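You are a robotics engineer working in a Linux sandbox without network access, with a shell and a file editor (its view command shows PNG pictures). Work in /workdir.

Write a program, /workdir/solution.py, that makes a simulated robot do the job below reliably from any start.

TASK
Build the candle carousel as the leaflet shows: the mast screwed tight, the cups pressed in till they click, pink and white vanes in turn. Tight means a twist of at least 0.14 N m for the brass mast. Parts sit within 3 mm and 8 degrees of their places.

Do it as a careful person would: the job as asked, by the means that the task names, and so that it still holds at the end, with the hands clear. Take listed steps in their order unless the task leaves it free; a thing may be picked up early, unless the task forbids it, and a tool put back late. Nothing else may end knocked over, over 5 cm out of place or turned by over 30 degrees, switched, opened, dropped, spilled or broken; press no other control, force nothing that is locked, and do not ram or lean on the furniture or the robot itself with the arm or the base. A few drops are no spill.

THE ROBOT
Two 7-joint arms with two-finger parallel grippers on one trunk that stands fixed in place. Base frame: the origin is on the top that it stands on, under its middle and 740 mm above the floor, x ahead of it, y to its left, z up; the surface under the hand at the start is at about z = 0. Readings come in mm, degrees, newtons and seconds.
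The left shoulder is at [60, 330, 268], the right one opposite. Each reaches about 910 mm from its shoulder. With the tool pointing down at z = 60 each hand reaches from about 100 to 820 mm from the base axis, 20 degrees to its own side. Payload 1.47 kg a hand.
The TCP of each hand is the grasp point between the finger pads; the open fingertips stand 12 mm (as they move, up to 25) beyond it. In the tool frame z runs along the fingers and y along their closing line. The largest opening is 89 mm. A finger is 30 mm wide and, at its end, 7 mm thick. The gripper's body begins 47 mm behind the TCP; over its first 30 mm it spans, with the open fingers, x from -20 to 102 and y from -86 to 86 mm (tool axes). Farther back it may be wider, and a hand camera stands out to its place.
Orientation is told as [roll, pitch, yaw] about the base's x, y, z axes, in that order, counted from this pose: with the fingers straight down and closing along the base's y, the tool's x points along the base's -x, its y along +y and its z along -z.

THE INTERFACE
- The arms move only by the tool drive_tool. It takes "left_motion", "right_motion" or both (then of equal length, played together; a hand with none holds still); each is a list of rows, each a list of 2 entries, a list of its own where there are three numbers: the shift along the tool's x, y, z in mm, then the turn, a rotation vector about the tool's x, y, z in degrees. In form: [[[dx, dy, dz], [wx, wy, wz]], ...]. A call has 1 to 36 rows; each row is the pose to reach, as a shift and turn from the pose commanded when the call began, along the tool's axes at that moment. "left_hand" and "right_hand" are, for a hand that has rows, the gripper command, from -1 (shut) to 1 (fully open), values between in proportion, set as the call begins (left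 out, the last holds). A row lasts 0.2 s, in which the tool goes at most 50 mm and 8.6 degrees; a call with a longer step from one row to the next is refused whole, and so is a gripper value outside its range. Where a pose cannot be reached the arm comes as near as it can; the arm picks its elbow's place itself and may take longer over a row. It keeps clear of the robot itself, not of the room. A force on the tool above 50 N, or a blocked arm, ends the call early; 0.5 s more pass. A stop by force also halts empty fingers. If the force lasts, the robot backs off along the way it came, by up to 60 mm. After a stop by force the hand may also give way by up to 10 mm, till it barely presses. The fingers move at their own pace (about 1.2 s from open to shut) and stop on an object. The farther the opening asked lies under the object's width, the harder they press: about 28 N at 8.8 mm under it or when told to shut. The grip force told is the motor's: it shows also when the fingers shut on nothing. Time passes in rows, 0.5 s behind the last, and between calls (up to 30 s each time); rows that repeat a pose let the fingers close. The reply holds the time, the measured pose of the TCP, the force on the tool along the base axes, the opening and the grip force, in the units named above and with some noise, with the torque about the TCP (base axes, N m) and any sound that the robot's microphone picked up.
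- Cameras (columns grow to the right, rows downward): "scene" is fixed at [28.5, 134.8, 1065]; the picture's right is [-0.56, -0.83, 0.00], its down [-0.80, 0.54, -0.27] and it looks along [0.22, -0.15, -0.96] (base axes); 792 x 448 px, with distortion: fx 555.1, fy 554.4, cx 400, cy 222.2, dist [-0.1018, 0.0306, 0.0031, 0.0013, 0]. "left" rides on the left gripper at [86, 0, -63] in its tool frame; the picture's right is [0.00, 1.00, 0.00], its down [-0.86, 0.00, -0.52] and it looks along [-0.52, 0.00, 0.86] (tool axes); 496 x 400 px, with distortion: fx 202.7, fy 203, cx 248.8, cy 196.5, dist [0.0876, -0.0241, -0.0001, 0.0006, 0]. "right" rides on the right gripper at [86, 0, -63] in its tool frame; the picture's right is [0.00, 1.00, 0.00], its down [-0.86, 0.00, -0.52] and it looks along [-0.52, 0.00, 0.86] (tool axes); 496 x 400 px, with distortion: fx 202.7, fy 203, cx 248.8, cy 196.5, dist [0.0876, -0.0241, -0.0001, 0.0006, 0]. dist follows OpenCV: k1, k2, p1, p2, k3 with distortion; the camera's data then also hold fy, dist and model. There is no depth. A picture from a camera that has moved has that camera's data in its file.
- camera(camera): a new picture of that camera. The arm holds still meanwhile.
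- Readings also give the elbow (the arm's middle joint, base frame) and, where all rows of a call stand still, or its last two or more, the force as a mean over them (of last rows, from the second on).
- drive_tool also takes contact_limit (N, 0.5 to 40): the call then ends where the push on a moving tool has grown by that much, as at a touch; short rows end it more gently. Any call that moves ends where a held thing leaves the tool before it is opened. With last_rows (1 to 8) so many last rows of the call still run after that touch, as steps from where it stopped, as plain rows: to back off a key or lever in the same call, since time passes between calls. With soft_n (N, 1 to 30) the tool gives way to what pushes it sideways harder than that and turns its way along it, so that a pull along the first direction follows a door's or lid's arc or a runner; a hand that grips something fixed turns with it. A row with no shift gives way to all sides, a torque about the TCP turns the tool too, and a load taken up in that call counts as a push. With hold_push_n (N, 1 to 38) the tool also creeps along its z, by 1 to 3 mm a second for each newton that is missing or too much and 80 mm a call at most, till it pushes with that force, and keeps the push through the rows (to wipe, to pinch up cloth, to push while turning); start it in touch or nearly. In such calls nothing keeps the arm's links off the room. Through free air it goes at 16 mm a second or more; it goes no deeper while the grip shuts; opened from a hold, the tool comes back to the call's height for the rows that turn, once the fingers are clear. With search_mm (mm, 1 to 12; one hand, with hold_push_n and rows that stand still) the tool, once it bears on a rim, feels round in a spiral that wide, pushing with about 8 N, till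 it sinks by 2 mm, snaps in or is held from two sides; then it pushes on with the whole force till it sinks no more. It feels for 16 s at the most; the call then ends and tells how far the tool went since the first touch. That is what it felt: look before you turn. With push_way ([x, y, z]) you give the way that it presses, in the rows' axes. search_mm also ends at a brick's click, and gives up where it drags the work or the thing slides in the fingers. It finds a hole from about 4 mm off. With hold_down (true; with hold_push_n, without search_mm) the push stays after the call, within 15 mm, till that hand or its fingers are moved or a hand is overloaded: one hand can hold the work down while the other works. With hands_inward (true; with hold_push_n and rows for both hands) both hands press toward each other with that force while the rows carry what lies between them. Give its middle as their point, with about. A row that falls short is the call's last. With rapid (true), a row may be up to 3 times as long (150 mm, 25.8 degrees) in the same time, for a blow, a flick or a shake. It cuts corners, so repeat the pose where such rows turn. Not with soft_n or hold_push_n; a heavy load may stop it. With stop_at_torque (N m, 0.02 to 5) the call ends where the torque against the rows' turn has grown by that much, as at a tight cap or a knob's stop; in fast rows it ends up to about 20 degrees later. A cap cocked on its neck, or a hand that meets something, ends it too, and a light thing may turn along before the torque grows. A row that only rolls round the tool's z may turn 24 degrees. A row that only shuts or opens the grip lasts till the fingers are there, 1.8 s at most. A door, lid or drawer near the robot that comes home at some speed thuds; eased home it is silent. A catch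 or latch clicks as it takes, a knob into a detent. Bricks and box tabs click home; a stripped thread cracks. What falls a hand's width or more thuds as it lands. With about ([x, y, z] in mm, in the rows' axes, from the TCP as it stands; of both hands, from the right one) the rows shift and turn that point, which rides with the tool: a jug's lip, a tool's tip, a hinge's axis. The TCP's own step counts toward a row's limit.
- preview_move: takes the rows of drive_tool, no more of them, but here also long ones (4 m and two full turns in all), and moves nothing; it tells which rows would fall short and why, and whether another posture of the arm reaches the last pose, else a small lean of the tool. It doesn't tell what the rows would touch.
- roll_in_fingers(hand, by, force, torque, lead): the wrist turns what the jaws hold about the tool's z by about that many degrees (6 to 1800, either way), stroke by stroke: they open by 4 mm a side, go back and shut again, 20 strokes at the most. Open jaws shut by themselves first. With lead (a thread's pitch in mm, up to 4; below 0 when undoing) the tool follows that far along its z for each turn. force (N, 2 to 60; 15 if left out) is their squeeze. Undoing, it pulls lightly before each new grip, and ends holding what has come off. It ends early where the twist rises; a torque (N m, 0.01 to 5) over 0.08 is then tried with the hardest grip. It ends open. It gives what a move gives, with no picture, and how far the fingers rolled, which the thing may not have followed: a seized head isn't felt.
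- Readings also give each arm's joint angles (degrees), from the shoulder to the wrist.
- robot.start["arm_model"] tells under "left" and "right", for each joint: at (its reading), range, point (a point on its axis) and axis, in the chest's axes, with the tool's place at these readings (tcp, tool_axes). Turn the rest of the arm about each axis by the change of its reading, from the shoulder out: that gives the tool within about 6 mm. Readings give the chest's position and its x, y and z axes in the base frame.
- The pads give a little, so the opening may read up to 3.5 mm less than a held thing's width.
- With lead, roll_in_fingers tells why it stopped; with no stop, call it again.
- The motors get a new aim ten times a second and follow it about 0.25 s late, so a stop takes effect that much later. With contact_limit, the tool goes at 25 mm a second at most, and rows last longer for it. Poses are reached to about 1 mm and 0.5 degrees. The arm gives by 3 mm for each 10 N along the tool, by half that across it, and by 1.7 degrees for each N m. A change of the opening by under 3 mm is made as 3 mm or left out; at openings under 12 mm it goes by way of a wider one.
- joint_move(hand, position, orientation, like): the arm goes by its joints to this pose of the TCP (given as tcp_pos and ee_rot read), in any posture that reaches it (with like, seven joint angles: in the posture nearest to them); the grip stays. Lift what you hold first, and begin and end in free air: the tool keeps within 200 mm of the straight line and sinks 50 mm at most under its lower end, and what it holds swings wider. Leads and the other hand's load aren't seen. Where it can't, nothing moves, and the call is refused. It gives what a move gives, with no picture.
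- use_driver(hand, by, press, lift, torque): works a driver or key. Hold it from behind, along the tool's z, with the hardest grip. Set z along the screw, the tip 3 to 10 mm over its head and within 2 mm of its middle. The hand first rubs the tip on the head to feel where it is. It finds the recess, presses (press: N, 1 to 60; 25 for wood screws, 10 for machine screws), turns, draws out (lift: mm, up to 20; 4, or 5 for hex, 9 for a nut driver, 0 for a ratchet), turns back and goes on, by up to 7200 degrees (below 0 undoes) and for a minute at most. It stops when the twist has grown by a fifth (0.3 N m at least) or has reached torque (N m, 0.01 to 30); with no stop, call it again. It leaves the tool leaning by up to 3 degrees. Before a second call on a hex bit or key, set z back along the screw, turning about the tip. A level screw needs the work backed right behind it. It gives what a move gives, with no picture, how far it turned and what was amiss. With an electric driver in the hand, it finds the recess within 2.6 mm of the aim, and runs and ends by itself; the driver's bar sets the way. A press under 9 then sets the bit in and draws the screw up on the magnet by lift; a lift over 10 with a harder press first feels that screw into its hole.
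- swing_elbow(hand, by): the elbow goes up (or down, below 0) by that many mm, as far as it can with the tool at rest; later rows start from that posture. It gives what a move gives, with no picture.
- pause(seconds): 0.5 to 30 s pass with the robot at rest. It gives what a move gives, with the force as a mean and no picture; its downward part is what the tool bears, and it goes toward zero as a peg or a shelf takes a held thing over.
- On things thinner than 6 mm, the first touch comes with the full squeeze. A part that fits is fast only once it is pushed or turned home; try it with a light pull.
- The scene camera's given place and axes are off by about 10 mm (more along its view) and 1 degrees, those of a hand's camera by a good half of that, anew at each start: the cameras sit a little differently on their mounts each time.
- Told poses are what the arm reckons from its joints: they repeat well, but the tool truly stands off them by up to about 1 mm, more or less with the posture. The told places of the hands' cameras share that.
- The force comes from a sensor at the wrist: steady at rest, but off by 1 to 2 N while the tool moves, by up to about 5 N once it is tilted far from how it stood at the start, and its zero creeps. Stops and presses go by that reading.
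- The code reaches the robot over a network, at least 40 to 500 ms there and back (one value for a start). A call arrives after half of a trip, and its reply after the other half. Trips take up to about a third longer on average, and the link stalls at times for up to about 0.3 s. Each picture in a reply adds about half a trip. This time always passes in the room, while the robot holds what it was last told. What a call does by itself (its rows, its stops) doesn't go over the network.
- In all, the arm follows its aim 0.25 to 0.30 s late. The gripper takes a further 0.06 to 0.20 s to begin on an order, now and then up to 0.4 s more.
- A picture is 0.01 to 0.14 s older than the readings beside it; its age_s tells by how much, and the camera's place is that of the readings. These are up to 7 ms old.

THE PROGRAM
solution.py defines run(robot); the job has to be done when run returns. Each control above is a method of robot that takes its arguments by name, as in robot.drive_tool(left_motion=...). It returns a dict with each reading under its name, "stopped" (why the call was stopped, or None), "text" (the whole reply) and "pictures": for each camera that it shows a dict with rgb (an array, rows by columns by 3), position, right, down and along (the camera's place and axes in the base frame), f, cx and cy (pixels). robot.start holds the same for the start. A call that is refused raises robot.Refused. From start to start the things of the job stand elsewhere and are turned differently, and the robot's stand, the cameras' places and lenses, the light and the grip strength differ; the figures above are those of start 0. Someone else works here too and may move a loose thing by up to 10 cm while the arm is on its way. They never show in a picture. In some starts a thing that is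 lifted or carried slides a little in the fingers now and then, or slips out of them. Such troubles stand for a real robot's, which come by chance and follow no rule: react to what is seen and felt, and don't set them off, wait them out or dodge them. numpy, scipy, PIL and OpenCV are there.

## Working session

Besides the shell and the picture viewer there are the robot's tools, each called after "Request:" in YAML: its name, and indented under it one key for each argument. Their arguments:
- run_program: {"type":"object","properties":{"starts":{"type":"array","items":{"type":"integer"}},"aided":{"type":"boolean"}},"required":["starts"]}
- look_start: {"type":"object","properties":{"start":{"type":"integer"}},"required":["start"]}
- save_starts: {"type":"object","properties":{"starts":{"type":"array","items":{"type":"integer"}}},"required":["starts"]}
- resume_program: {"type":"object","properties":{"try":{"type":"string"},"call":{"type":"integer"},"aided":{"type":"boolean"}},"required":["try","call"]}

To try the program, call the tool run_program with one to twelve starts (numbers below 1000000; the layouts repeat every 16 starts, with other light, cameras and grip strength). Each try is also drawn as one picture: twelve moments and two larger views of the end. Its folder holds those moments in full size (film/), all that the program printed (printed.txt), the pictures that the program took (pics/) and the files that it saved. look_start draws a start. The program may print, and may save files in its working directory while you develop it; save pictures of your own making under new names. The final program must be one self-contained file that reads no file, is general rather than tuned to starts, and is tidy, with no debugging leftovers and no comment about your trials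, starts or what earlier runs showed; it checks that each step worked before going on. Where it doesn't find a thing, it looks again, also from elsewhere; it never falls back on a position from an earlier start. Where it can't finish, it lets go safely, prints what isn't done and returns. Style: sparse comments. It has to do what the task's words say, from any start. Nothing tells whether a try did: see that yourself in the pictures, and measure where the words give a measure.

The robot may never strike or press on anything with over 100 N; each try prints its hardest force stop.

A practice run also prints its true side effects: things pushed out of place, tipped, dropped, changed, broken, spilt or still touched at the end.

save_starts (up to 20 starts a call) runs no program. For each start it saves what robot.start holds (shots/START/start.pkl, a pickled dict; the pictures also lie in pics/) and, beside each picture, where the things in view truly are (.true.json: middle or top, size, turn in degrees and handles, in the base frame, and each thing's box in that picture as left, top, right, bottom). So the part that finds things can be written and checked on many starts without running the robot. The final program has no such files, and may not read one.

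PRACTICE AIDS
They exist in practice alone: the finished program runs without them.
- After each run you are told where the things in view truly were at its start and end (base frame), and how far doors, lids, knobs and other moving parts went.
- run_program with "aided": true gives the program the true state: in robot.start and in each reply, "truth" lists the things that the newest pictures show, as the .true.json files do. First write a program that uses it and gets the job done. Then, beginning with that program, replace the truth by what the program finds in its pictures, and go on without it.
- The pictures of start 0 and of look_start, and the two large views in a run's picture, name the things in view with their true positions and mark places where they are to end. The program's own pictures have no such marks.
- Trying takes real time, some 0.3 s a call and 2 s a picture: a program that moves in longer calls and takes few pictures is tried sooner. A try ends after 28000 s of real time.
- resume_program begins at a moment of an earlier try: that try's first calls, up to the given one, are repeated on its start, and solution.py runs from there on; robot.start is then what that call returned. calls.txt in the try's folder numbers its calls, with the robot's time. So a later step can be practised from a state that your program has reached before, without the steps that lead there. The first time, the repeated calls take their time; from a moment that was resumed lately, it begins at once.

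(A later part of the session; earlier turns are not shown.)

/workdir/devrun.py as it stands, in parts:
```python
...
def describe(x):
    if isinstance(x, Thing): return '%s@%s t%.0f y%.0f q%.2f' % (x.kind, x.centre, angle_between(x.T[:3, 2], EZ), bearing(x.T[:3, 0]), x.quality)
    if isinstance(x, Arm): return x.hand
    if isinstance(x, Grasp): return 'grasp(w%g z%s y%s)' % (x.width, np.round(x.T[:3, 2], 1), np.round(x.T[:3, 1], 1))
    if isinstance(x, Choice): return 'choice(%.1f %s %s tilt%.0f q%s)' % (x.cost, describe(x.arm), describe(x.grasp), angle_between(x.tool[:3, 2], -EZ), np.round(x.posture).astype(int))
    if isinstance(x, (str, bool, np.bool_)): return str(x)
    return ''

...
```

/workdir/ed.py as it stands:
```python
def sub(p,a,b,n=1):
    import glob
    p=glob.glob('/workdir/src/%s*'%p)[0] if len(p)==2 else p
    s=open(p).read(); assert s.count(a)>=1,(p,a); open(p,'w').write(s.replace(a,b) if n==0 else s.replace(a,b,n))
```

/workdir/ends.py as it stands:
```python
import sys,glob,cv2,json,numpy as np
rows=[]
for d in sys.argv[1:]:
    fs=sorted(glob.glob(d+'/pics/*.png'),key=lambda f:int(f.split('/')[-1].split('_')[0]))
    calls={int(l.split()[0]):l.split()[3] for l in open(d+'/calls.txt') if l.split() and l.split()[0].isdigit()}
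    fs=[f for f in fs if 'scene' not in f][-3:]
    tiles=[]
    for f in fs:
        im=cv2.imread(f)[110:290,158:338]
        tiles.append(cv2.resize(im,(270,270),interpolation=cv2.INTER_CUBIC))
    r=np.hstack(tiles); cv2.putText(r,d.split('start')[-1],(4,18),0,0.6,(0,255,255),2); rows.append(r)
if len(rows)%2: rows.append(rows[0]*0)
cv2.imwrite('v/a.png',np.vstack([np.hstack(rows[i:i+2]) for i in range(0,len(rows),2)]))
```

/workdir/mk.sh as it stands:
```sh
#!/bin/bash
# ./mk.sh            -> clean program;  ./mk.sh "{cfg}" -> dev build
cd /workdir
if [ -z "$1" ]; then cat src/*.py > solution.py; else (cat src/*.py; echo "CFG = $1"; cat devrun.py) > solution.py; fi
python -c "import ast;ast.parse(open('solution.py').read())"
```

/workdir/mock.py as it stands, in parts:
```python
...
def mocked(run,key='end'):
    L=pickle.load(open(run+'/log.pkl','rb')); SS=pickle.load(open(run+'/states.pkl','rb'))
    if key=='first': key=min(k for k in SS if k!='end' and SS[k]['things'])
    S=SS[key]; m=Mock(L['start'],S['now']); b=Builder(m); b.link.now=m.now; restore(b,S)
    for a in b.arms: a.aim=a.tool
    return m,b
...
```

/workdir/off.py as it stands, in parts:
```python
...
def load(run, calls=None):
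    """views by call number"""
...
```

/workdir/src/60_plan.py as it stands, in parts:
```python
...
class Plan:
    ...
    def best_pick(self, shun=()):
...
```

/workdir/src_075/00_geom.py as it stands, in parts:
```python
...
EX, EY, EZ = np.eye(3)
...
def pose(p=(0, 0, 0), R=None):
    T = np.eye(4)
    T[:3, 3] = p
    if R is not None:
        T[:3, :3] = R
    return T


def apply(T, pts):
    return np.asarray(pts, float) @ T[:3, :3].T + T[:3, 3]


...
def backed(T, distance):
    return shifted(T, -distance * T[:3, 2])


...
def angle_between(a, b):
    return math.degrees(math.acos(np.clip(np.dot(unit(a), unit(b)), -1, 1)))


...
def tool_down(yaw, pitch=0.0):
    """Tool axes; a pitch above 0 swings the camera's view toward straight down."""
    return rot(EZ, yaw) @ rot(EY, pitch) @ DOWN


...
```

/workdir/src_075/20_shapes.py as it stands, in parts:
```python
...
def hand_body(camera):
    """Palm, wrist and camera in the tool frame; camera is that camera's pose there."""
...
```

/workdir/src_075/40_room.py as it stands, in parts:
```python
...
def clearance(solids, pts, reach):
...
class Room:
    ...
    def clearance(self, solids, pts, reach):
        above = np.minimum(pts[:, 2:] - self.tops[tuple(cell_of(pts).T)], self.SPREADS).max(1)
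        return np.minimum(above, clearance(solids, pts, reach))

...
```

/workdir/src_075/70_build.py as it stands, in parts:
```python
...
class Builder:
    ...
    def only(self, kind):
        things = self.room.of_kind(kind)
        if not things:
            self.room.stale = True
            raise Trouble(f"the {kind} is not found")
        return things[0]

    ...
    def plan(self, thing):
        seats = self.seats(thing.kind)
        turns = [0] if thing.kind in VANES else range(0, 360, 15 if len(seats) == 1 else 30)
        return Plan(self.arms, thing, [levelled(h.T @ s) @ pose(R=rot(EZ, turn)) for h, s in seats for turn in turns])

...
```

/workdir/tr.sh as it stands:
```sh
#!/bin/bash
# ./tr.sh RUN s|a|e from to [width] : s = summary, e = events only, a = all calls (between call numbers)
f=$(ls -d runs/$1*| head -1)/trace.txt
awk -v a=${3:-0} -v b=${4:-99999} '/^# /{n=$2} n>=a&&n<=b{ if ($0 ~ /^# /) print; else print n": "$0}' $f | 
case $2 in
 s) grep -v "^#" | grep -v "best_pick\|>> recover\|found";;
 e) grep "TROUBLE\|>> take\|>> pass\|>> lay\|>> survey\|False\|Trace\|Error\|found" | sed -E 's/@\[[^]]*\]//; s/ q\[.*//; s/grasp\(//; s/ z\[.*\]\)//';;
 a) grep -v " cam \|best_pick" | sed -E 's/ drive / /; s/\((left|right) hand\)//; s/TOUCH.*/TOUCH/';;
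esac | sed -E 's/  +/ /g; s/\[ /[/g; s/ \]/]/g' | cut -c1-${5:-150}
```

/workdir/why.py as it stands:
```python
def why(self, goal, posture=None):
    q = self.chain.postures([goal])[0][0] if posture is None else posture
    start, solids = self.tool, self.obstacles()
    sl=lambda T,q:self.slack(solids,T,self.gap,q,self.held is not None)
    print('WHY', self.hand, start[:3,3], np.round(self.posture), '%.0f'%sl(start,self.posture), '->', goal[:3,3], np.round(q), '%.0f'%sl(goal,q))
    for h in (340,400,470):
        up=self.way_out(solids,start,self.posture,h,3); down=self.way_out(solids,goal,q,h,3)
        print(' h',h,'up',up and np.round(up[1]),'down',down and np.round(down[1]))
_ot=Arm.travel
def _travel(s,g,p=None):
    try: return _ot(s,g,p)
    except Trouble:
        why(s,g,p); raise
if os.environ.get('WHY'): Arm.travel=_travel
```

```bash
cd /workdir && python - <<'E'
from ed import sub
sub('60','''(57.4, 5.5, 39, 10), (57.4, 5.5, 37.5, 10), ''','''(57.4, 5.5, 39, 10), ''')
E
./mk.sh; cat > t107.py <<'E'
exec(open('mock.py').read())
mounts=[]
for f in sorted(glob.glob('runs/0[4-7]*/states.pkl')):
    try:
        SS=pickle.load(open(f,'rb')); S=SS['end']; mounts+=[a[2] for a in S['arms']]
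    except Exception as e: pass
M=np.array([m[:3,3] for m in mounts]); print(len(M),M.mean(0),M.std(0),M.min(0),M.max(0))
run=glob.glob('runs/078*')[0]
m,b=mocked(run,117); deck=b.only('deck'); plan=b.plan(deck); arm=b.arms[0]
fams=[]
for g in plan.grasps:
    if g.final and g.family not in fams: fams.append(g.family)
out=[]
for mt in mounts:
    arm.body=hand_body(mt); arm.cloud.cache_clear(); pts,need=arm.cloud(67); row=[]
    for f in fams:
        row.append(((clearance([b.only('mast')],apply(plan.goals[0]@f.T,pts),20)-need).min(),(apply(deck.T@f.T,pts)[:,2]-need).min()))
    out.append(row)
out=np.array(out)
for i,f in enumerate(fams): print(i,round(angle_between(f.T[:3,2],-EZ)),'low' if f.T[2,0]<0 else 'high','mast',np.percentile(out[:,i,0],[0,5,50,100]),'table',np.percentile(out[:,i,1],[0,5,50,100]),'ok',((out[:,i,0]>-0.5)&(out[:,i,1]>-1)).mean())
print('any',((out[...,0]>-0.5)&(out[...,1]>-1)).any(1).mean())
for key in (117,200):
    m,b=mocked(run,key); print(describe(b.plan(b.only('deck')).best_pick()))
E
timeout 200 python t107.py
```

```text
146 [ 86.2   0.3 -63.8] [4.2 3.6 5.7] [ 74.9 -10.8 -77.2] [ 96.    7.8 -49. ]
0 41 low mast [6.7 6.7 6.7 6.7] table [-9.6 -6.2  0.4  3.2] ok 0.6506849315068494
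1 41 high mast [-6.8 -5.6 -1.8  6.6] table [3.2 3.2 3.2 3.2] ok 0.363013698630137
2 39 low mast [2.5 2.5 2.5 2.5] table [-5.8 -2.3  3.4  3.4] ok 0.9178082191780822
3 50 low mast [15. 15. 15. 15.] table [-26.  -22.9 -16.9  -9.8] ok 0.0
4 39 high mast [-7.1 -4.   0.7  8.6] table [3.4 3.4 3.4 3.4] ok 0.636986301369863
5 50 high mast [-7.7 -5.6 -0.6 10.9] table [3.1 3.1 3.1 3.1] ok 0.5
any 0.9931506849315068
choice(8.9 left grasp(w57.4 z[-0.3 -0.5 -0.8] y[ 0.9 -0.5  0. ]) tilt39 q[-73  -2   0 162  26  56  14])
choice(8.8 right grasp(w57.4 z[ 0.4 -0.4 -0.8] y[ 0.7  0.7 -0. ]) tilt39 q[ 51  56  -1  67 -14  93 -20])
```

```bash
cd /workdir && cat > t108.py <<'E'
exec(open('mock.py').read())
mounts=[]
for f in sorted(glob.glob('runs/0[4-7]*/states.pkl')):
    try: mounts+=[a[2] for a in pickle.load(open(f,'rb'))['end']['arms']]
    except Exception as e: pass
m,b=mocked(glob.glob('runs/078*')[0],117); arm=b.arms[0]; mast=b.only('mast'); base=b.only('base')
R=tool_down(0,-38); T=mast.T@pose(25*EZ-R@np.array([-2.0,0,13]),R); out=[]
for mt in mounts:
    arm.body=hand_body(mt); arm.cloud.cache_clear(); pts,need=arm.cloud(40)
    out.append(min((np.minimum(clearance([mast,base],apply(P,pts),20),apply(P,pts)[:,2])-need).min() for P in (T,backed(T,30),backed(T,60))))
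print('twist',np.percentile(out,[0,5,50,100]))
E
timeout 100 python t108.py; ./mk.sh '{"until":"a cup","cap":230}'
```

```text
twist [3.9 3.9 3.9 3.9]
```

Request:
run_program:
  starts: [313]
  aided: true

```text
start 313: the program ran to its end; ended at 450 s after 165 calls; force stops 0; side effects: none; picture: runs/079_start313/film.png
truly, at the start (base frame, mm): carousel base middle [359.0, 253.0, 17.0], turned -84.0 degrees; toadstool deck middle [176.0, 459.0, 16.0], turned 48.0 degrees; red chime candle middle [351.0, 566.0, 39.0], turned -92.0 degrees; red chime candle middle [350.0, 526.0, 39.0], turned -92.0 degrees; red chime candle middle [349.0, 486.0, 39.0], turned -92.0 degrees; red chime candle middle [348.0, 446.0, 39.0], turned -92.0 degrees; rotor hub middle [127.0, 37.0, 46.0], turned 60.0 degrees; pink vane middle [583.0, -83.0, 8.0], turned -63.0 degrees; white vane middle [282.0, -115.0, 12.0], turned 156.0 degrees; pink vane middle [178.0, -90.0, 24.0], turned 160.0 degrees; white vane middle [191.0, 228.0, 12.0], turned -111.0 degrees; pink vane middle [277.0, -42.0, 24.0], turned 179.0 degrees; white vane middle [433.0, -110.0, 12.0], turned -111.0 degrees; brass mast middle [456.0, 453.0, 92.0], turned -92.0 degrees; brass candle cup middle [203.0, 368.0, 13.0], turned -64.0 degrees; brass candle cup middle [174.0, 619.0, 13.0], turned -93.0 degrees
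truly, at the end (base frame, mm): carousel base middle [356.0, 259.0, 17.0], turned -117.0 degrees; toadstool deck middle [356.0, 259.0, 68.0], turned -72.0 degrees; red chime candle middle [351.0, 566.0, 39.0], turned -92.0 degrees; red chime candle middle [350.0, 526.0, 39.0], turned -92.0 degrees; red chime candle middle [349.0, 486.0, 39.0], turned -92.0 degrees; red chime candle middle [348.0, 446.0, 39.0], turned -92.0 degrees; rotor hub middle [127.0, 37.0, 46.0], turned 60.0 degrees; pink vane middle [583.0, -83.0, 8.0], turned -63.0 degrees; white vane middle [282.0, -115.0, 12.0], turned 156.0 degrees; pink vane middle [178.0, -90.0, 24.0], turned 160.0 degrees; white vane middle [191.0, 228.0, 12.0], turned -111.0 degrees; pink vane middle [277.0, -42.0, 24.0], turned 179.0 degrees; white vane middle [433.0, -110.0, 12.0], turned -111.0 degrees; brass mast middle [356.0, 259.0, 102.0], turned -73.0 degrees; brass candle cup middle [203.0, 368.0, 13.0], turned -64.0 degrees; brass candle cup middle [174.0, 619.0, 13.0], turned -93.0 degrees
calls 165 pics 31 cpu 77 left 16
```

```bash
cd /workdir && ./mk.sh; ./tr.sh 079 s 115 400 190 | tail -20; awk 'length>130{print FILENAME": "FNR}' solution.py; grep -n "open(\|pickle\|truth\|CFG\|imwrite" solution.py; diff -r src src_075
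```

```text
123: track base@[356.1 259.4 17.5] t0 y18 q0.92 True TRUE [-0.1 -0.4 -0.5] t0 y-117
123: ==== step at call 123 mount a deck cpu 47
131: track deck@[175.2 459.2 15.8] t0 y49 q0.66 True TRUE [0.8 -0.2 0.2] t0 y48
131: >> take deck@[175.2 459.2 15.8] t0 y49 q0.66 choice(9.5 left grasp(w57.4 z[-0.3 -0.5 -0.8] y[0.9 -0.5 0.]) tilt39 q[-73 -2 0 162 26 56 14]) 
134: track deck@[175.4 459.2 15.9] t0 y48 q0.66 True TRUE [0.6 -0.2 0.1] t0 y48
142: grip [0.2 0.1 1.] [-0. -0.1 -0.] chg 0.8/0.0 q0.38 TRUE [-0.1 -0.3 -0.5] t0 y49
142: >> put left choice(1.5 left tilt39 q[13 16 0 125 0 78 0])
147: grip [0.4 0.4 1.2] [0. -0.1 -0.] chg 0.4/0.0 q0.33 TRUE [-0.2 0.2 -0.7] t0 y-71
147: track base@[356.4 259.7 17.5] t0 y18 q0.83 True TRUE [-0.4 -0.7 -0.5] t0 y-117
149: grip [0.5 0.7 1.3] [0. -0.1 -0.] chg 0.3/0.0 q0.32 TRUE [-1.1 -0.5 -0.6] t0 y-72
149: track base@[356.4 259.5 17.5] t0 y18 q0.88 True TRUE [-0.4 -0.5 -0.5] t0 y-117
157: sink deck aim [0. 0.] at [-0.2 0.6 1.2] IN cam [0. 1.]
165: track base@[356. 259.3 17.5] t0 y18 q0.90 True TRUE [0. -0.3 -0.5] t0 y-117
165: ==== step at call 165 mount a cup cpu 77
diff -r src/60_plan.py src_075/60_plan.py
30c30
<     "deck": [(57.4, 5.5, 41, 10), (57.4, 5.5, 39, 10), (57.4, 5.5, 50, 11), (57.4, 9, 180, 0)],
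---
>     "deck": [(57.4, 5.5, 41, 10), (57.4, 5.5, 50, 11), (57.4, 9, 180, 0)],
```

```bash
cd /workdir && cp -r src src_080 && cat src/*.py | cmp - solution.py && md5sum solution.py
```

```text
b5044f525603ca37eec1780e7c70c8a1  solution.py
```

Request:
run_program:
  starts: [409,404,412,410,411,407,402,406,401,414]

```text
start 409: the program ran to its end; ended at 2063 s after 1084 calls; force stops 0; side effects: none; picture: runs/080_start409/film.png
truly, at the start (base frame, mm): carousel base middle [359.0, 253.0, 17.0], turned -84.0 degrees; toadstool deck middle [176.0, 459.0, 16.0], turned 48.0 degrees; red chime candle middle [351.0, 566.0, 39.0], turned -92.0 degrees; red chime candle middle [350.0, 526.0, 39.0], turned -92.0 degrees; red chime candle middle [349.0, 486.0, 39.0], turned -92.0 degrees; red chime candle middle [348.0, 446.0, 39.0], turned -92.0 degrees; pink vane middle [583.0, -83.0, 8.0], turned -63.0 degrees; white vane middle [282.0, -115.0, 12.0], turned 156.0 degrees; white vane middle [191.0, 228.0, 12.0], turned -111.0 degrees; pink vane middle [277.0, -42.0, 24.0], turned 179.0 degrees; white vane middle [433.0, -110.0, 12.0], turned -111.0 degrees; brass mast middle [456.0, 453.0, 92.0], turned -92.0 degrees; brass candle cup middle [203.0, 368.0, 13.0], turned -64.0 degrees; brass candle cup middle [174.0, 619.0, 13.0], turned -93.0 degrees; brass candle cup middle [202.0, 568.0, 13.0], turned -94.0 degrees; brass candle cup middle [501.0, 198.0, 13.0], turned -166.0 degrees
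truly, at the end (base frame, mm): carousel base middle [355.0, 253.0, 17.0], turned -131.0 degrees; toadstool deck middle [355.0, 253.0, 68.0], turned -72.0 degrees; red chime candle middle [297.0, 249.0, 62.0], turned -149.0 degrees; red chime candle middle [351.0, 311.0, 62.0], turned 32.0 degrees; red chime candle middle [413.0, 257.0, 62.0], turned -28.0 degrees; red chime candle middle [359.0, 195.0, 62.0], turned -114.0 degrees; rotor hub middle [354.0, 252.0, 192.0], turned -163.0 degrees; pink vane middle [412.0, 270.0, 205.0], turned 17.0 degrees; white vane middle [368.0, 311.0, 204.0], turned 77.0 degrees; pink vane middle [342.0, 193.0, 202.0], turned -101.0 degrees; white vane middle [296.0, 236.0, 201.0], turned -165.0 degrees; pink vane middle [310.0, 294.0, 202.0], turned 136.0 degrees; white vane middle [398.0, 211.0, 204.0], turned -43.0 degrees; brass mast middle [355.0, 253.0, 102.0], turned -14.0 degrees; brass candle cup middle [359.0, 195.0, 26.0], turned -154.0 degrees; brass candle cup middle [297.0, 249.0, 26.0], turned 75.0 degrees
Setback: the left arm fell short.
Setback: the white vane has to be taken afresh.
The carousel is built.

start 404: the program ran to its end; ended at 2364 s after 1021 calls; force stops 0; side effects: none; picture: runs/080_start404/film.png
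truly, at the start (base frame, mm): carousel base middle [357.0, -55.0, 17.0], turned -90.0 degrees; toadstool deck middle [272.0, 320.0, 16.0], turned -57.0 degrees; red chime candle middle [331.0, 237.0, 39.0], turned -90.0 degrees; red chime candle middle [331.0, 197.0, 39.0], turned -90.0 degrees; red chime candle middle [331.0, 157.0, 39.0], turned -90.0 degrees; red chime candle middle [331.0, 117.0, 39.0], turned -90.0 degrees; rotor hub middle [298.0, -306.0, 46.0], turned 75.0 degrees; pink vane middle [478.0, -332.0, 16.0], turned 92.0 degrees; white vane middle [483.0, -71.0, 8.0], turned 86.0 degrees; pink vane middle [342.0, -201.0, 22.0], turned 49.0 degrees; white vane middle [470.0, -255.0, 15.0], turned -32.0 degrees; pink vane middle [241.0, -461.0, 12.0], turned 177.0 degrees; white vane middle [241.0, -132.0, 15.0], turned 6.0 degrees; brass mast middle [439.0, 127.0, 92.0], turned -90.0 degrees; brass candle cup middle [225.0, 33.0, 13.0], turned 110.0 degrees; brass candle cup middle [189.0, -117.0, 13.0], turned -2.0 degrees
truly, at the end (base frame, mm): carousel base middle [358.0, -57.0, 17.0], turned -91.0 degrees; toadstool deck middle [357.0, -57.0, 68.0], turned -137.0 degrees; red chime candle middle [316.0, -97.0, 62.0], turned -39.0 degrees; red chime candle middle [398.0, -98.0, 62.0], turned 38.0 degrees; red chime candle middle [399.0, -16.0, 62.0], turned -43.0 degrees; red chime candle middle [317.0, -15.0, 62.0], turned -122.0 degrees; rotor hub middle [358.0, -56.0, 192.0], turned -19.0 degrees; pink vane middle [312.0, -95.0, 205.0], turned -139.0 degrees; white vane middle [370.0, -115.0, 205.0], turned -79.0 degrees; pink vane middle [415.0, -75.0, 204.0], turned -19.0 degrees; white vane middle [403.0, -16.0, 202.0], turned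 41.0 degrees; pink vane middle [346.0, 4.0, 201.0], turned 101.0 degrees; white vane middle [300.0, -36.0, 203.0], turned 161.0 degrees; brass candle cup middle [399.0, -16.0, 26.0], turned -126.0 degrees; brass candle cup middle [398.0, -98.0, 26.0], turned -14.0 degrees; brass candle cup middle [316.0, -97.0, 26.0], turned -162.0 degrees
The carousel is built.

start 412: the program ran to its end; ended at 2026 s after 1037 calls; force stops 0; side effects: none; picture: runs/080_start412/film.png
truly, at the start (base frame, mm): carousel base middle [381.0, -48.0, 17.0], turned -105.0 degrees; toadstool deck middle [254.0, 329.0, 16.0], turned -50.0 degrees; red chime candle middle [331.0, 237.0, 39.0], turned -90.0 degrees; red chime candle middle [331.0, 197.0, 39.0], turned -90.0 degrees; red chime candle middle [331.0, 157.0, 39.0], turned -90.0 degrees; red chime candle middle [331.0, 117.0, 39.0], turned -90.0 degrees; rotor hub middle [263.0, -354.0, 46.0], turned -110.0 degrees; pink vane middle [442.0, -219.0, 35.0], turned 51.0 degrees; white vane middle [384.0, -150.0, 15.0], turned 1.0 degrees; pink vane middle [435.0, -438.0, 12.0], turned -98.0 degrees; white vane middle [182.0, -195.0, 16.0], turned 142.0 degrees; pink vane middle [333.0, -251.0, 24.0], turned 25.0 degrees; white vane middle [551.0, -329.0, 8.0], turned 42.0 degrees; brass mast middle [439.0, 127.0, 92.0], turned -90.0 degrees; brass candle cup middle [88.0, 189.0, 13.0], turned -180.0 degrees; brass candle cup middle [183.0, 128.0, 13.0], turned 67.0 degrees
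truly, at the end (base frame, mm): carousel base middle [382.0, -48.0, 17.0], turned -109.0 degrees; toadstool deck middle [382.0, -48.0, 68.0], turned -123.0 degrees; red chime candle middle [434.0, -22.0, 62.0], turned -77.0 degrees; red chime candle middle [330.0, -74.0, 62.0], turned -149.0 degrees; red chime candle middle [356.0, 4.0, 62.0], turned 27.0 degrees; rotor hub middle [381.0, -48.0, 192.0], turned 85.0 degrees; pink vane middle [436.0, -22.0, 204.0], turned 25.0 degrees; white vane middle [327.0, -74.0, 202.0], turned -155.0 degrees; pink vane middle [331.0, -13.0, 201.0], turned 145.0 degrees; white vane middle [386.0, 13.0, 202.0], turned 85.0 degrees; pink vane middle [376.0, -108.0, 204.0], turned -95.0 degrees; white vane middle [431.0, -82.0, 205.0], turned -35.0 degrees; brass candle cup middle [330.0, -74.0, 26.0], turned 115.0 degrees; brass candle cup middle [356.0, 4.0, 26.0], turned 18.0 degrees; brass candle cup middle [434.0, -23.0, 26.0], turned -93.0 degrees; brass candle cup middle [408.0, -100.0, 26.0], turned -90.0 degrees
Setback: the deck has been moved.
The carousel is built.

start 410: the program ran to its end; ended at 2029 s after 1076 calls; force stops 0; side effects: none; picture: runs/080_start410/film.png
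truly, at the start (base frame, mm): carousel base middle [354.0, 135.0, 17.0], turned -91.0 degrees; toadstool deck middle [448.0, 402.0, 28.0], turned -88.0 degrees; red chime candle middle [346.0, 420.0, 39.0], turned -88.0 degrees; red chime candle middle [347.0, 380.0, 39.0], turned -88.0 degrees; red chime candle middle [349.0, 340.0, 39.0], turned -88.0 degrees; red chime candle middle [350.0, 300.0, 39.0], turned -88.0 degrees; rotor hub middle [177.0, -45.0, 34.0], turned -172.0 degrees; pink vane middle [481.0, 146.0, 8.0], turned -122.0 degrees; white vane middle [467.0, -43.0, 24.0], turned 172.0 degrees; pink vane middle [510.0, -151.0, 17.0], turned 174.0 degrees; white vane middle [353.0, -56.0, 24.0], turned 76.0 degrees; pink vane middle [477.0, 59.0, 8.0], turned -136.0 degrees; white vane middle [351.0, -195.0, 16.0], turned -168.0 degrees; brass mast middle [458.0, 314.0, 92.0], turned -88.0 degrees; brass candle cup middle [345.0, 522.0, 13.0], turned -34.0 degrees; brass candle cup middle [146.0, 469.0, 13.0], turned -163.0 degrees
truly, at the end (base frame, mm): carousel base middle [347.0, 136.0, 17.0], turned -118.0 degrees; toadstool deck middle [347.0, 136.0, 68.0], turned -133.0 degrees; red chime candle middle [331.0, 192.0, 62.0], turned 93.0 degrees; red chime candle middle [364.0, 81.0, 62.0], turned -132.0 degrees; red chime candle middle [403.0, 153.0, 62.0], turned 17.0 degrees; red chime candle middle [292.0, 119.0, 62.0], turned -15.0 degrees; rotor hub middle [347.0, 135.0, 192.0], turned 125.0 degrees; pink vane middle [321.0, 80.0, 201.0], turned -115.0 degrees; white vane middle [286.0, 130.0, 202.0], turned -176.0 degrees; pink vane middle [312.0, 185.0, 204.0], turned 125.0 degrees; white vane middle [372.0, 190.0, 205.0],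 turned 65.0 degrees; pink vane middle [407.0, 140.0, 205.0], turned 5.0 degrees; white vane middle [379.0, 84.0, 203.0], turned -59.0 degrees; brass candle cup middle [292.0, 119.0, 26.0], turned -144.0 degrees; brass candle cup middle [331.0, 191.0, 26.0], turned -134.0 degrees; brass candle cup middle [364.0, 80.0, 26.0], turned -28.0 degrees
The carousel is built.

start 411: the program ran to its end; ended at 2981 s after 1586 calls; force stops 0; side effects: none; picture: runs/080_start411/film.png
truly, at the start (base frame, mm): carousel base middle [331.0, -81.0, 17.0], turned -94.0 degrees; toadstool deck middle [453.0, 181.0, 28.0], turned -86.0 degrees; red chime candle middle [350.0, 197.0, 39.0], turned -86.0 degrees; red chime candle middle [352.0, 157.0, 39.0], turned -86.0 degrees; red chime candle middle [355.0, 117.0, 39.0], turned -86.0 degrees; red chime candle middle [357.0, 77.0, 39.0], turned -86.0 degrees; rotor hub middle [292.0, -313.0, 46.0], turned 74.0 degrees; pink vane middle [514.0, -350.0, 17.0], turned -177.0 degrees; white vane middle [485.0, -136.0, 8.0], turned 17.0 degrees; pink vane middle [424.0, -337.0, 31.0], turned -90.0 degrees; white vane middle [496.0, -240.0, 15.0], turned 167.0 degrees; pink vane middle [302.0, -410.0, 16.0], turned -98.0 degrees; white vane middle [208.0, -292.0, 8.0], turned 60.0 degrees; brass mast middle [464.0, 94.0, 92.0], turned -86.0 degrees; brass candle cup middle [203.0, 168.0, 13.0], turned 102.0 degrees; brass candle cup middle [204.0, 74.0, 13.0], turned 79.0 degrees
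truly, at the end (base frame, mm): carousel base middle [330.0, -80.0, 17.0], turned -118.0 degrees; toadstool deck middle [330.0, -80.0, 68.0], turned -57.0 degrees; red chime candle middle [274.0, -96.0, 62.0], turned -7.0 degrees; red chime candle middle [347.0, -136.0, 62.0], turned 102.0 degrees; red chime candle middle [313.0, -25.0, 62.0], turned -98.0 degrees; rotor hub middle [330.0, -81.0, 192.0], turned 69.0 degrees; pink vane middle [367.0, -128.0, 202.0], turned -51.0 degrees; white vane middle [389.0, -71.0, 204.0], turned 9.0 degrees; pink vane middle [535.0, -182.0, 12.0], turned 73.0 degrees; white vane middle [308.0, -138.0, 201.0], turned -110.0 degrees; pink vane middle [270.0, -92.0, 202.0], turned -168.0 degrees; white vane middle [291.0, -34.0, 204.0], turned 129.0 degrees; brass mast middle [330.0, -80.0, 102.0], turned -168.0 degrees; brass candle cup middle [346.0, -136.0, 26.0], turned -91.0 degrees; brass candle cup middle [274.0, -96.0, 26.0], turned 77.0 degrees; brass candle cup middle [313.0, -24.0, 26.0], turned 123.0 degrees
Setback: the cup left the fingers.
Setback: the pink vane is not seen in its place.
Setback: the white vane has to be taken afresh.
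Setback: no pink vane is found where it can be taken.
Setback: no pink vane is found where it can be taken.
Setback: no pink vane is found where it can be taken.
Setback: no pink vane is found where it can be taken.
Setback: no pink vane is found where it can be taken.
Setback: no pink vane is found where it can be taken.
Setback: no pink vane is found where it can be taken.
Not done: mount a pink vane, look the carousel over.

start 407: the program ran to its end; ended at 1967 s after 1028 calls; force stops 0; side effects: none; picture: runs/080_start407/film.png
truly, at the start (base frame, mm): carousel base middle [348.0, -89.0, 17.0], turned -85.0 degrees; toadstool deck middle [451.0, 224.0, 28.0], turned -84.0 degrees; red chime candle middle [347.0, 235.0, 39.0], turned -84.0 degrees; red chime candle middle [352.0, 195.0, 39.0], turned -84.0 degrees; red chime candle middle [356.0, 155.0, 39.0], turned -84.0 degrees; red chime candle middle [360.0, 116.0, 39.0], turned -84.0 degrees; rotor hub middle [206.0, -267.0, 46.0], turned -51.0 degrees; pink vane middle [500.0, -150.0, 8.0], turned 6.0 degrees; white vane middle [510.0, 4.0, 8.0], turned 52.0 degrees; pink vane middle [537.0, -339.0, 8.0], turned -145.0 degrees; white vane middle [205.0, -419.0, 21.0], turned -58.0 degrees; pink vane middle [349.0, -451.0, 17.0], turned 74.0 degrees; white vane middle [380.0, -290.0, 24.0], turned -9.0 degrees; brass mast middle [466.0, 137.0, 92.0], turned -84.0 degrees; brass candle cup middle [105.0, 158.0, 13.0], turned -154.0 degrees; brass candle cup middle [95.0, 72.0, 13.0], turned 86.0 degrees
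truly, at the end (base frame, mm): carousel base middle [348.0, -93.0, 17.0], turned -120.0 degrees; toadstool deck middle [347.0, -94.0, 68.0], turned 164.0 degrees; red chime candle middle [292.0, -108.0, 62.0], turned -92.0 degrees; red chime candle middle [404.0, -79.0, 62.0], turned 49.0 degrees; red chime candle middle [362.0, -150.0, 62.0], turned 114.0 degrees; red chime candle middle [333.0, -37.0, 62.0], turned -11.0 degrees; rotor hub middle [348.0, -94.0, 192.0], turned -32.0 degrees; pink vane middle [400.0, -126.0, 201.0], turned -32.0 degrees; white vane middle [297.0, -63.0, 205.0], turned 148.0 degrees; pink vane middle [295.0, -123.0, 203.0], turned -152.0 degrees; white vane middle [345.0, -154.0, 202.0], turned -94.0 degrees; pink vane middle [350.0, -34.0, 205.0], turned 88.0 degrees; white vane middle [402.0, -65.0, 203.0], turned 28.0 degrees; brass mast middle [348.0, -93.0, 102.0], turned 103.0 degrees; brass candle cup middle [362.0, -149.0, 26.0], turned -138.0 degrees; brass candle cup middle [404.0, -79.0, 26.0], turned 115.0 degrees
Setback: the left arm finds no free way.
The carousel is built.

start 402: the program ran to its end; ended at 2147 s after 1100 calls; force stops 0; side effects: none; picture: runs/080_start402/film.png
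truly, at the start (base frame, mm): carousel base middle [383.0, 442.0, 17.0], turned -9.0 degrees; toadstool deck middle [446.0, 754.0, 28.0], turned -87.0 degrees; red chime candle middle [343.0, 770.0, 39.0], turned -87.0 degrees; red chime candle middle [345.0, 730.0, 39.0], turned -87.0 degrees; red chime candle middle [347.0, 690.0, 39.0], turned -87.0 degrees; red chime candle middle [349.0, 650.0, 39.0], turned -87.0 degrees; rotor hub middle [195.0, 199.0, 34.0], turned 134.0 degrees; pink vane middle [199.0, 338.0, 8.0], turned -134.0 degrees; white vane middle [184.0, 534.0, 12.0], turned 162.0 degrees; pink vane middle [558.0, 117.0, 9.0], turned -123.0 degrees; white vane middle [407.0, 38.0, 15.0], turned -160.0 degrees; pink vane middle [520.0, 334.0, 8.0], turned 100.0 degrees; white vane middle [532.0, 83.0, 21.0], turned -55.0 degrees; brass mast middle [457.0, 666.0, 92.0], turned -87.0 degrees; brass candle cup middle [88.0, 635.0, 13.0], turned -96.0 degrees; brass candle cup middle [124.0, 479.0, 13.0], turned 172.0 degrees
truly, at the end (base frame, mm): carousel base middle [383.0, 445.0, 17.0], turned -22.0 degrees; toadstool deck middle [382.0, 445.0, 68.0], turned -157.0 degrees; red chime candle middle [436.0, 467.0, 62.0], turned -175.0 degrees; red chime candle middle [329.0, 423.0, 62.0], turned -48.0 degrees; red chime candle middle [360.0, 499.0, 62.0], turned -97.0 degrees; red chime candle middle [405.0, 392.0, 62.0], turned -131.0 degrees; rotor hub middle [383.0, 446.0, 192.0], turned -158.0 degrees; pink vane middle [328.0, 423.0, 205.0], turned -158.0 degrees; white vane middle [336.0, 483.0, 205.0], turned 142.0 degrees; pink vane middle [392.0, 506.0, 202.0], turned 82.0 degrees; white vane middle [439.0, 470.0, 201.0], turned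 25.0 degrees; pink vane middle [431.0, 408.0, 202.0], turned -38.0 degrees; white vane middle [375.0, 386.0, 204.0], turned -98.0 degrees; brass mast middle [383.0, 445.0, 102.0], turned 15.0 degrees; brass candle cup middle [329.0, 423.0, 26.0], turned -97.0 degrees; brass candle cup middle [405.0, 392.0, 26.0], turned 38.0 degrees
Setback: the fingers met something beside the pink vane.
The carousel is built.

start 406: the program ran to its end; ended at 2257 s after 1099 calls; force stops 0; side effects: none; picture: runs/080_start406/film.png
truly, at the start (base frame, mm): carousel base middle [362.0, 33.0, 17.0], turned -87.0 degrees; toadstool deck middle [445.0, 311.0, 28.0], turned -89.0 degrees; red chime candle middle [342.0, 331.0, 39.0], turned -89.0 degrees; red chime candle middle [343.0, 291.0, 39.0], turned -89.0 degrees; red chime candle middle [344.0, 251.0, 39.0], turned -89.0 degrees; red chime candle middle [344.0, 211.0, 39.0], turned -89.0 degrees; pink vane middle [326.0, -202.0, 24.0], turned -136.0 degrees; white vane middle [483.0, -320.0, 14.0], turned -56.0 degrees; pink vane middle [241.0, -6.0, 8.0], turned 81.0 degrees; white vane middle [205.0, -128.0, 14.0], turned 161.0 degrees; pink vane middle [312.0, -356.0, 18.0], turned -17.0 degrees; white vane middle [501.0, -19.0, 8.0], turned 79.0 degrees; brass mast middle [452.0, 223.0, 92.0], turned -89.0 degrees; brass candle cup middle [248.0, 432.0, 13.0], turned 147.0 degrees; brass candle cup middle [182.0, 89.0, 13.0], turned 165.0 degrees; brass candle cup middle [236.0, 110.0, 13.0], turned -154.0 degrees
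truly, at the end (base frame, mm): carousel base middle [360.0, 34.0, 17.0], turned -106.0 degrees; toadstool deck middle [360.0, 34.0, 68.0], turned -165.0 degrees; red chime candle middle [410.0, 62.0, 62.0], turned -75.0 degrees; red chime candle middle [388.0, -16.0, 62.0], turned 145.0 degrees; red chime candle middle [331.0, 84.0, 62.0], turned -119.0 degrees; red chime candle middle [310.0, 6.0, 62.0], turned 8.0 degrees; rotor hub middle [361.0, 34.0, 192.0], turned -160.0 degrees; pink vane middle [418.0, 54.0, 202.0], turned 20.0 degrees; white vane middle [407.0, -5.0, 201.0], turned -40.0 degrees; pink vane middle [350.0, -26.0, 202.0], turned -100.0 degrees; white vane middle [372.0, 93.0, 204.0], turned 80.0 degrees; pink vane middle [315.0, 73.0, 205.0], turned 140.0 degrees; white vane middle [304.0, 13.0, 205.0], turned -160.0 degrees; brass mast middle [360.0, 34.0, 102.0], turned 117.0 degrees; brass candle cup middle [410.0, 63.0, 26.0], turned 178.0 degrees; brass candle cup middle [309.0, 6.0, 26.0], turned 37.0 degrees
The carousel is built.

start 401: the program ran to its end; ended at 2204 s after 1043 calls; force stops 0; side effects: none; picture: runs/080_start401/film.png
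truly, at the start (base frame, mm): carousel base middle [334.0, 61.0, 17.0], turned -88.0 degrees; toadstool deck middle [378.0, 305.0, 28.0], turned -90.0 degrees; red chime candle middle [275.0, 326.0, 39.0], turned -90.0 degrees; red chime candle middle [276.0, 286.0, 39.0], turned -90.0 degrees; red chime candle middle [276.0, 246.0, 39.0], turned -90.0 degrees; red chime candle middle [276.0, 206.0, 39.0], turned -90.0 degrees; rotor hub middle [89.0, -153.0, 34.0], turned 99.0 degrees; pink vane middle [351.0, -95.0, 19.0], turned 87.0 degrees; white vane middle [182.0, -63.0, 18.0], turned -75.0 degrees; pink vane middle [241.0, -229.0, 24.0], turned 60.0 degrees; white vane middle [177.0, 37.0, 8.0], turned 11.0 degrees; pink vane middle [493.0, -254.0, 8.0], turned -130.0 degrees; white vane middle [327.0, -337.0, 11.0], turned -45.0 degrees; brass mast middle [384.0, 217.0, 92.0], turned -90.0 degrees; brass candle cup middle [219.0, 326.0, 16.0], turned -90.0 degrees; brass candle cup middle [453.0, 76.0, 13.0], turned -39.0 degrees
truly, at the end (base frame, mm): carousel base middle [333.0, 61.0, 17.0], turned -89.0 degrees; toadstool deck middle [333.0, 61.0, 68.0], turned -149.0 degrees; red chime candle middle [374.0, 20.0, 62.0], turned 21.0 degrees; red chime candle middle [291.0, 102.0, 62.0], turned 74.0 degrees; red chime candle middle [292.0, 19.0, 62.0], turned -112.0 degrees; rotor hub middle [333.0, 60.0, 192.0], turned 74.0 degrees; pink vane middle [392.0, 74.0, 203.0], turned 14.0 degrees; white vane middle [350.0, 118.0, 205.0], turned 74.0 degrees; pink vane middle [291.0, 104.0, 205.0], turned 134.0 degrees; white vane middle [274.0, 46.0, 203.0], turned -166.0 degrees; pink vane middle [316.0, 2.0, 201.0], turned -106.0 degrees; white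 vane middle [375.0, 16.0, 201.0], turned -46.0 degrees; brass mast middle [333.0, 61.0, 102.0], turned -128.0 degrees; brass candle cup middle [292.0, 19.0, 26.0], turned -105.0 degrees; brass candle cup middle [291.0, 101.0, 26.0], turned -40.0 degrees; gold votive tin middle [307.0, -518.0, 17.0], turned -90.0 degrees
Setback: the cup has to be taken afresh.
The carousel is built.

start 414: the program ran to its end; ended at 2126 s after 1042 calls; force stops 0; side effects: none; picture: runs/080_start414/film.png
truly, at the start (base frame, mm): carousel base middle [360.0, -55.0, 17.0], turned -89.0 degrees; toadstool deck middle [436.0, 252.0, 28.0], turned -88.0 degrees; red chime candle middle [333.0, 271.0, 39.0], turned -88.0 degrees; red chime candle middle [334.0, 231.0, 39.0], turned -88.0 degrees; red chime candle middle [336.0, 191.0, 39.0], turned -88.0 degrees; red chime candle middle [337.0, 151.0, 39.0], turned -88.0 degrees; rotor hub middle [261.0, -209.0, 46.0], turned -157.0 degrees; pink vane middle [518.0, -369.0, 8.0], turned 101.0 degrees; white vane middle [202.0, -387.0, 16.0], turned -140.0 degrees; pink vane middle [397.0, -266.0, 24.0], turned 50.0 degrees; white vane middle [357.0, -238.0, 31.0], turned -101.0 degrees; pink vane middle [345.0, -371.0, 24.0], turned -78.0 degrees; white vane middle [409.0, -471.0, 15.0], turned -177.0 degrees; brass mast middle [444.0, 164.0, 92.0], turned -88.0 degrees; brass candle cup middle [136.0, 143.0, 13.0], turned 109.0 degrees; brass candle cup middle [308.0, 74.0, 13.0], turned 176.0 degrees
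truly, at the end (base frame, mm): carousel base middle [360.0, -55.0, 17.0], turned -89.0 degrees; toadstool deck middle [359.0, -56.0, 68.0], turned -164.0 degrees; red chime candle middle [319.0, -97.0, 62.0], turned -73.0 degrees; red chime candle middle [318.0, -15.0, 62.0], turned 114.0 degrees; red chime candle middle [400.0, -13.0, 62.0], turned 48.0 degrees; red chime candle middle [402.0, -96.0, 62.0], turned 143.0 degrees; rotor hub middle [359.0, -55.0, 192.0], turned -18.0 degrees; pink vane middle [301.0, -37.0, 203.0], turned 162.0 degrees; white vane middle [314.0, -96.0, 202.0], turned -138.0 degrees; pink vane middle [372.0, -115.0, 203.0], turned -78.0 degrees; white vane middle [346.0, 4.0, 204.0], turned 102.0 degrees; pink vane middle [404.0, -15.0, 204.0], turned 42.0 degrees; white vane middle [417.0, -73.0, 204.0], turned -16.0 degrees; brass candle cup middle [319.0, -97.0, 26.0], turned -146.0 degrees; brass candle cup middle [318.0, -15.0, 26.0], turned -136.0 degrees; brass candle cup middle [401.0, -95.0, 26.0], turned -179.0 degrees
Setback: the pink vane left the fingers.
The carousel is built.
```

```bash
cd /workdir && md5sum solution.py && python ends.py runs/080_start* && cp v/a.png v/ends080.png; ls runs/080_start411/pics/*.png | sed 's/.*\///' | sort -n | tail -330 | tr '\n' ' ' | sed 's/\.png//g; s/_left/l/g; s/_right/r/g'
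```

```text
b5044f525603ca37eec1780e7c70c8a1  solution.py
000l 000r 000_scene 011l 014l 016l 023l 026l 032l 037r 041r 044r 048r 050r 056r 063r 065r 069r 078r 098l 100l 103l 106l 112l 114l 122r 124r 129r 136r 141r 146r 153r 155r 162r 171r 173r 181r 204r 206r 209r 222r 225r 233l 235l 239l 247l 250l 252l 267l 269l 272l 275l 281l 289l 294l 296l 321r 323r 326r 335r 344r 346r 364r 371r 385r 393r 402r 404r 424l 426l 429l 439l 441l 443l 450l 454l 456l 462r 464r 466r 469r 471r 477r 482l 484l 489l 497l 505l 507l 525l 527l 530l 538l 540l 542l 558l 560l 569r 571r 574r 582r 588r 590r 606r 608r 612r 614r 618r 627r 631r 633r 649r 651r 654r 656r 659r 667r 671r 673r 688r 690r 694r 696r 705r 714r 716r 718r 732r 734r 738r 740r 745r 754r 756r 763r 764l 773l 777l 779l 788l 804l 806l 811l 818l 822l 830l 834l 840l 841r 850r 855r 857r 870r 872r 874r 876r 878r 880r 887l 889l 893l 899l 901l 906l 911r 915r 917r 920r 922r 927r 929r 931r 938l 946l 950l 954l 955r 964r 972r 974r 987r 990r 993r 995r 999r 1007r 1012r 1018r 1019l 1028l 1035l 1037l 1053l 1055l 1062r 1064r 1074r 1082r 1084r 1091r 1092l 1101l 1112l 1114l 1129l 1131l 1141r 1145r 1148r 1156r 1173l 1175l 1177l 1180l 1185l 1187l 1194r 1196r 1200r 1207r 1212r 1216r 1223l 1225l 1231l 1239l 1244l 1248l 1249r 1258r 1267r 1269r 1284r 1286r 1290r 1295r 1307r 1312r 1320l 1322l 1327l 1334l 1338l 1340l 1345r 1347r 1349r 1352r 1354r 1359r 1364r 1368r 1381r 1386r 1401r 1406r 1411l 1413l 1417l 1423l 1425l 1430l 1434r 1438r 1440r 1443r 1445r 1450r 1458l 1460l 1464l 1470l 1475l 1477l 1483r 1485r 1489r 1495r 1500r 1504r 1507l 1509l 1513l 1520l 1524l 1526l 1531r 1533r 1535r 1538r 1540r 1545r 1550l 1552l 1554l 1557l 1562l 1564l 1569r 1571r 1573r 1576r 1578r 1582r 1587l 1591l 1593l 1596l 1602l 1604l 1610r 1612r 1616r 1622r 1627r 1631r 1637r 1644r 1649r 
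```

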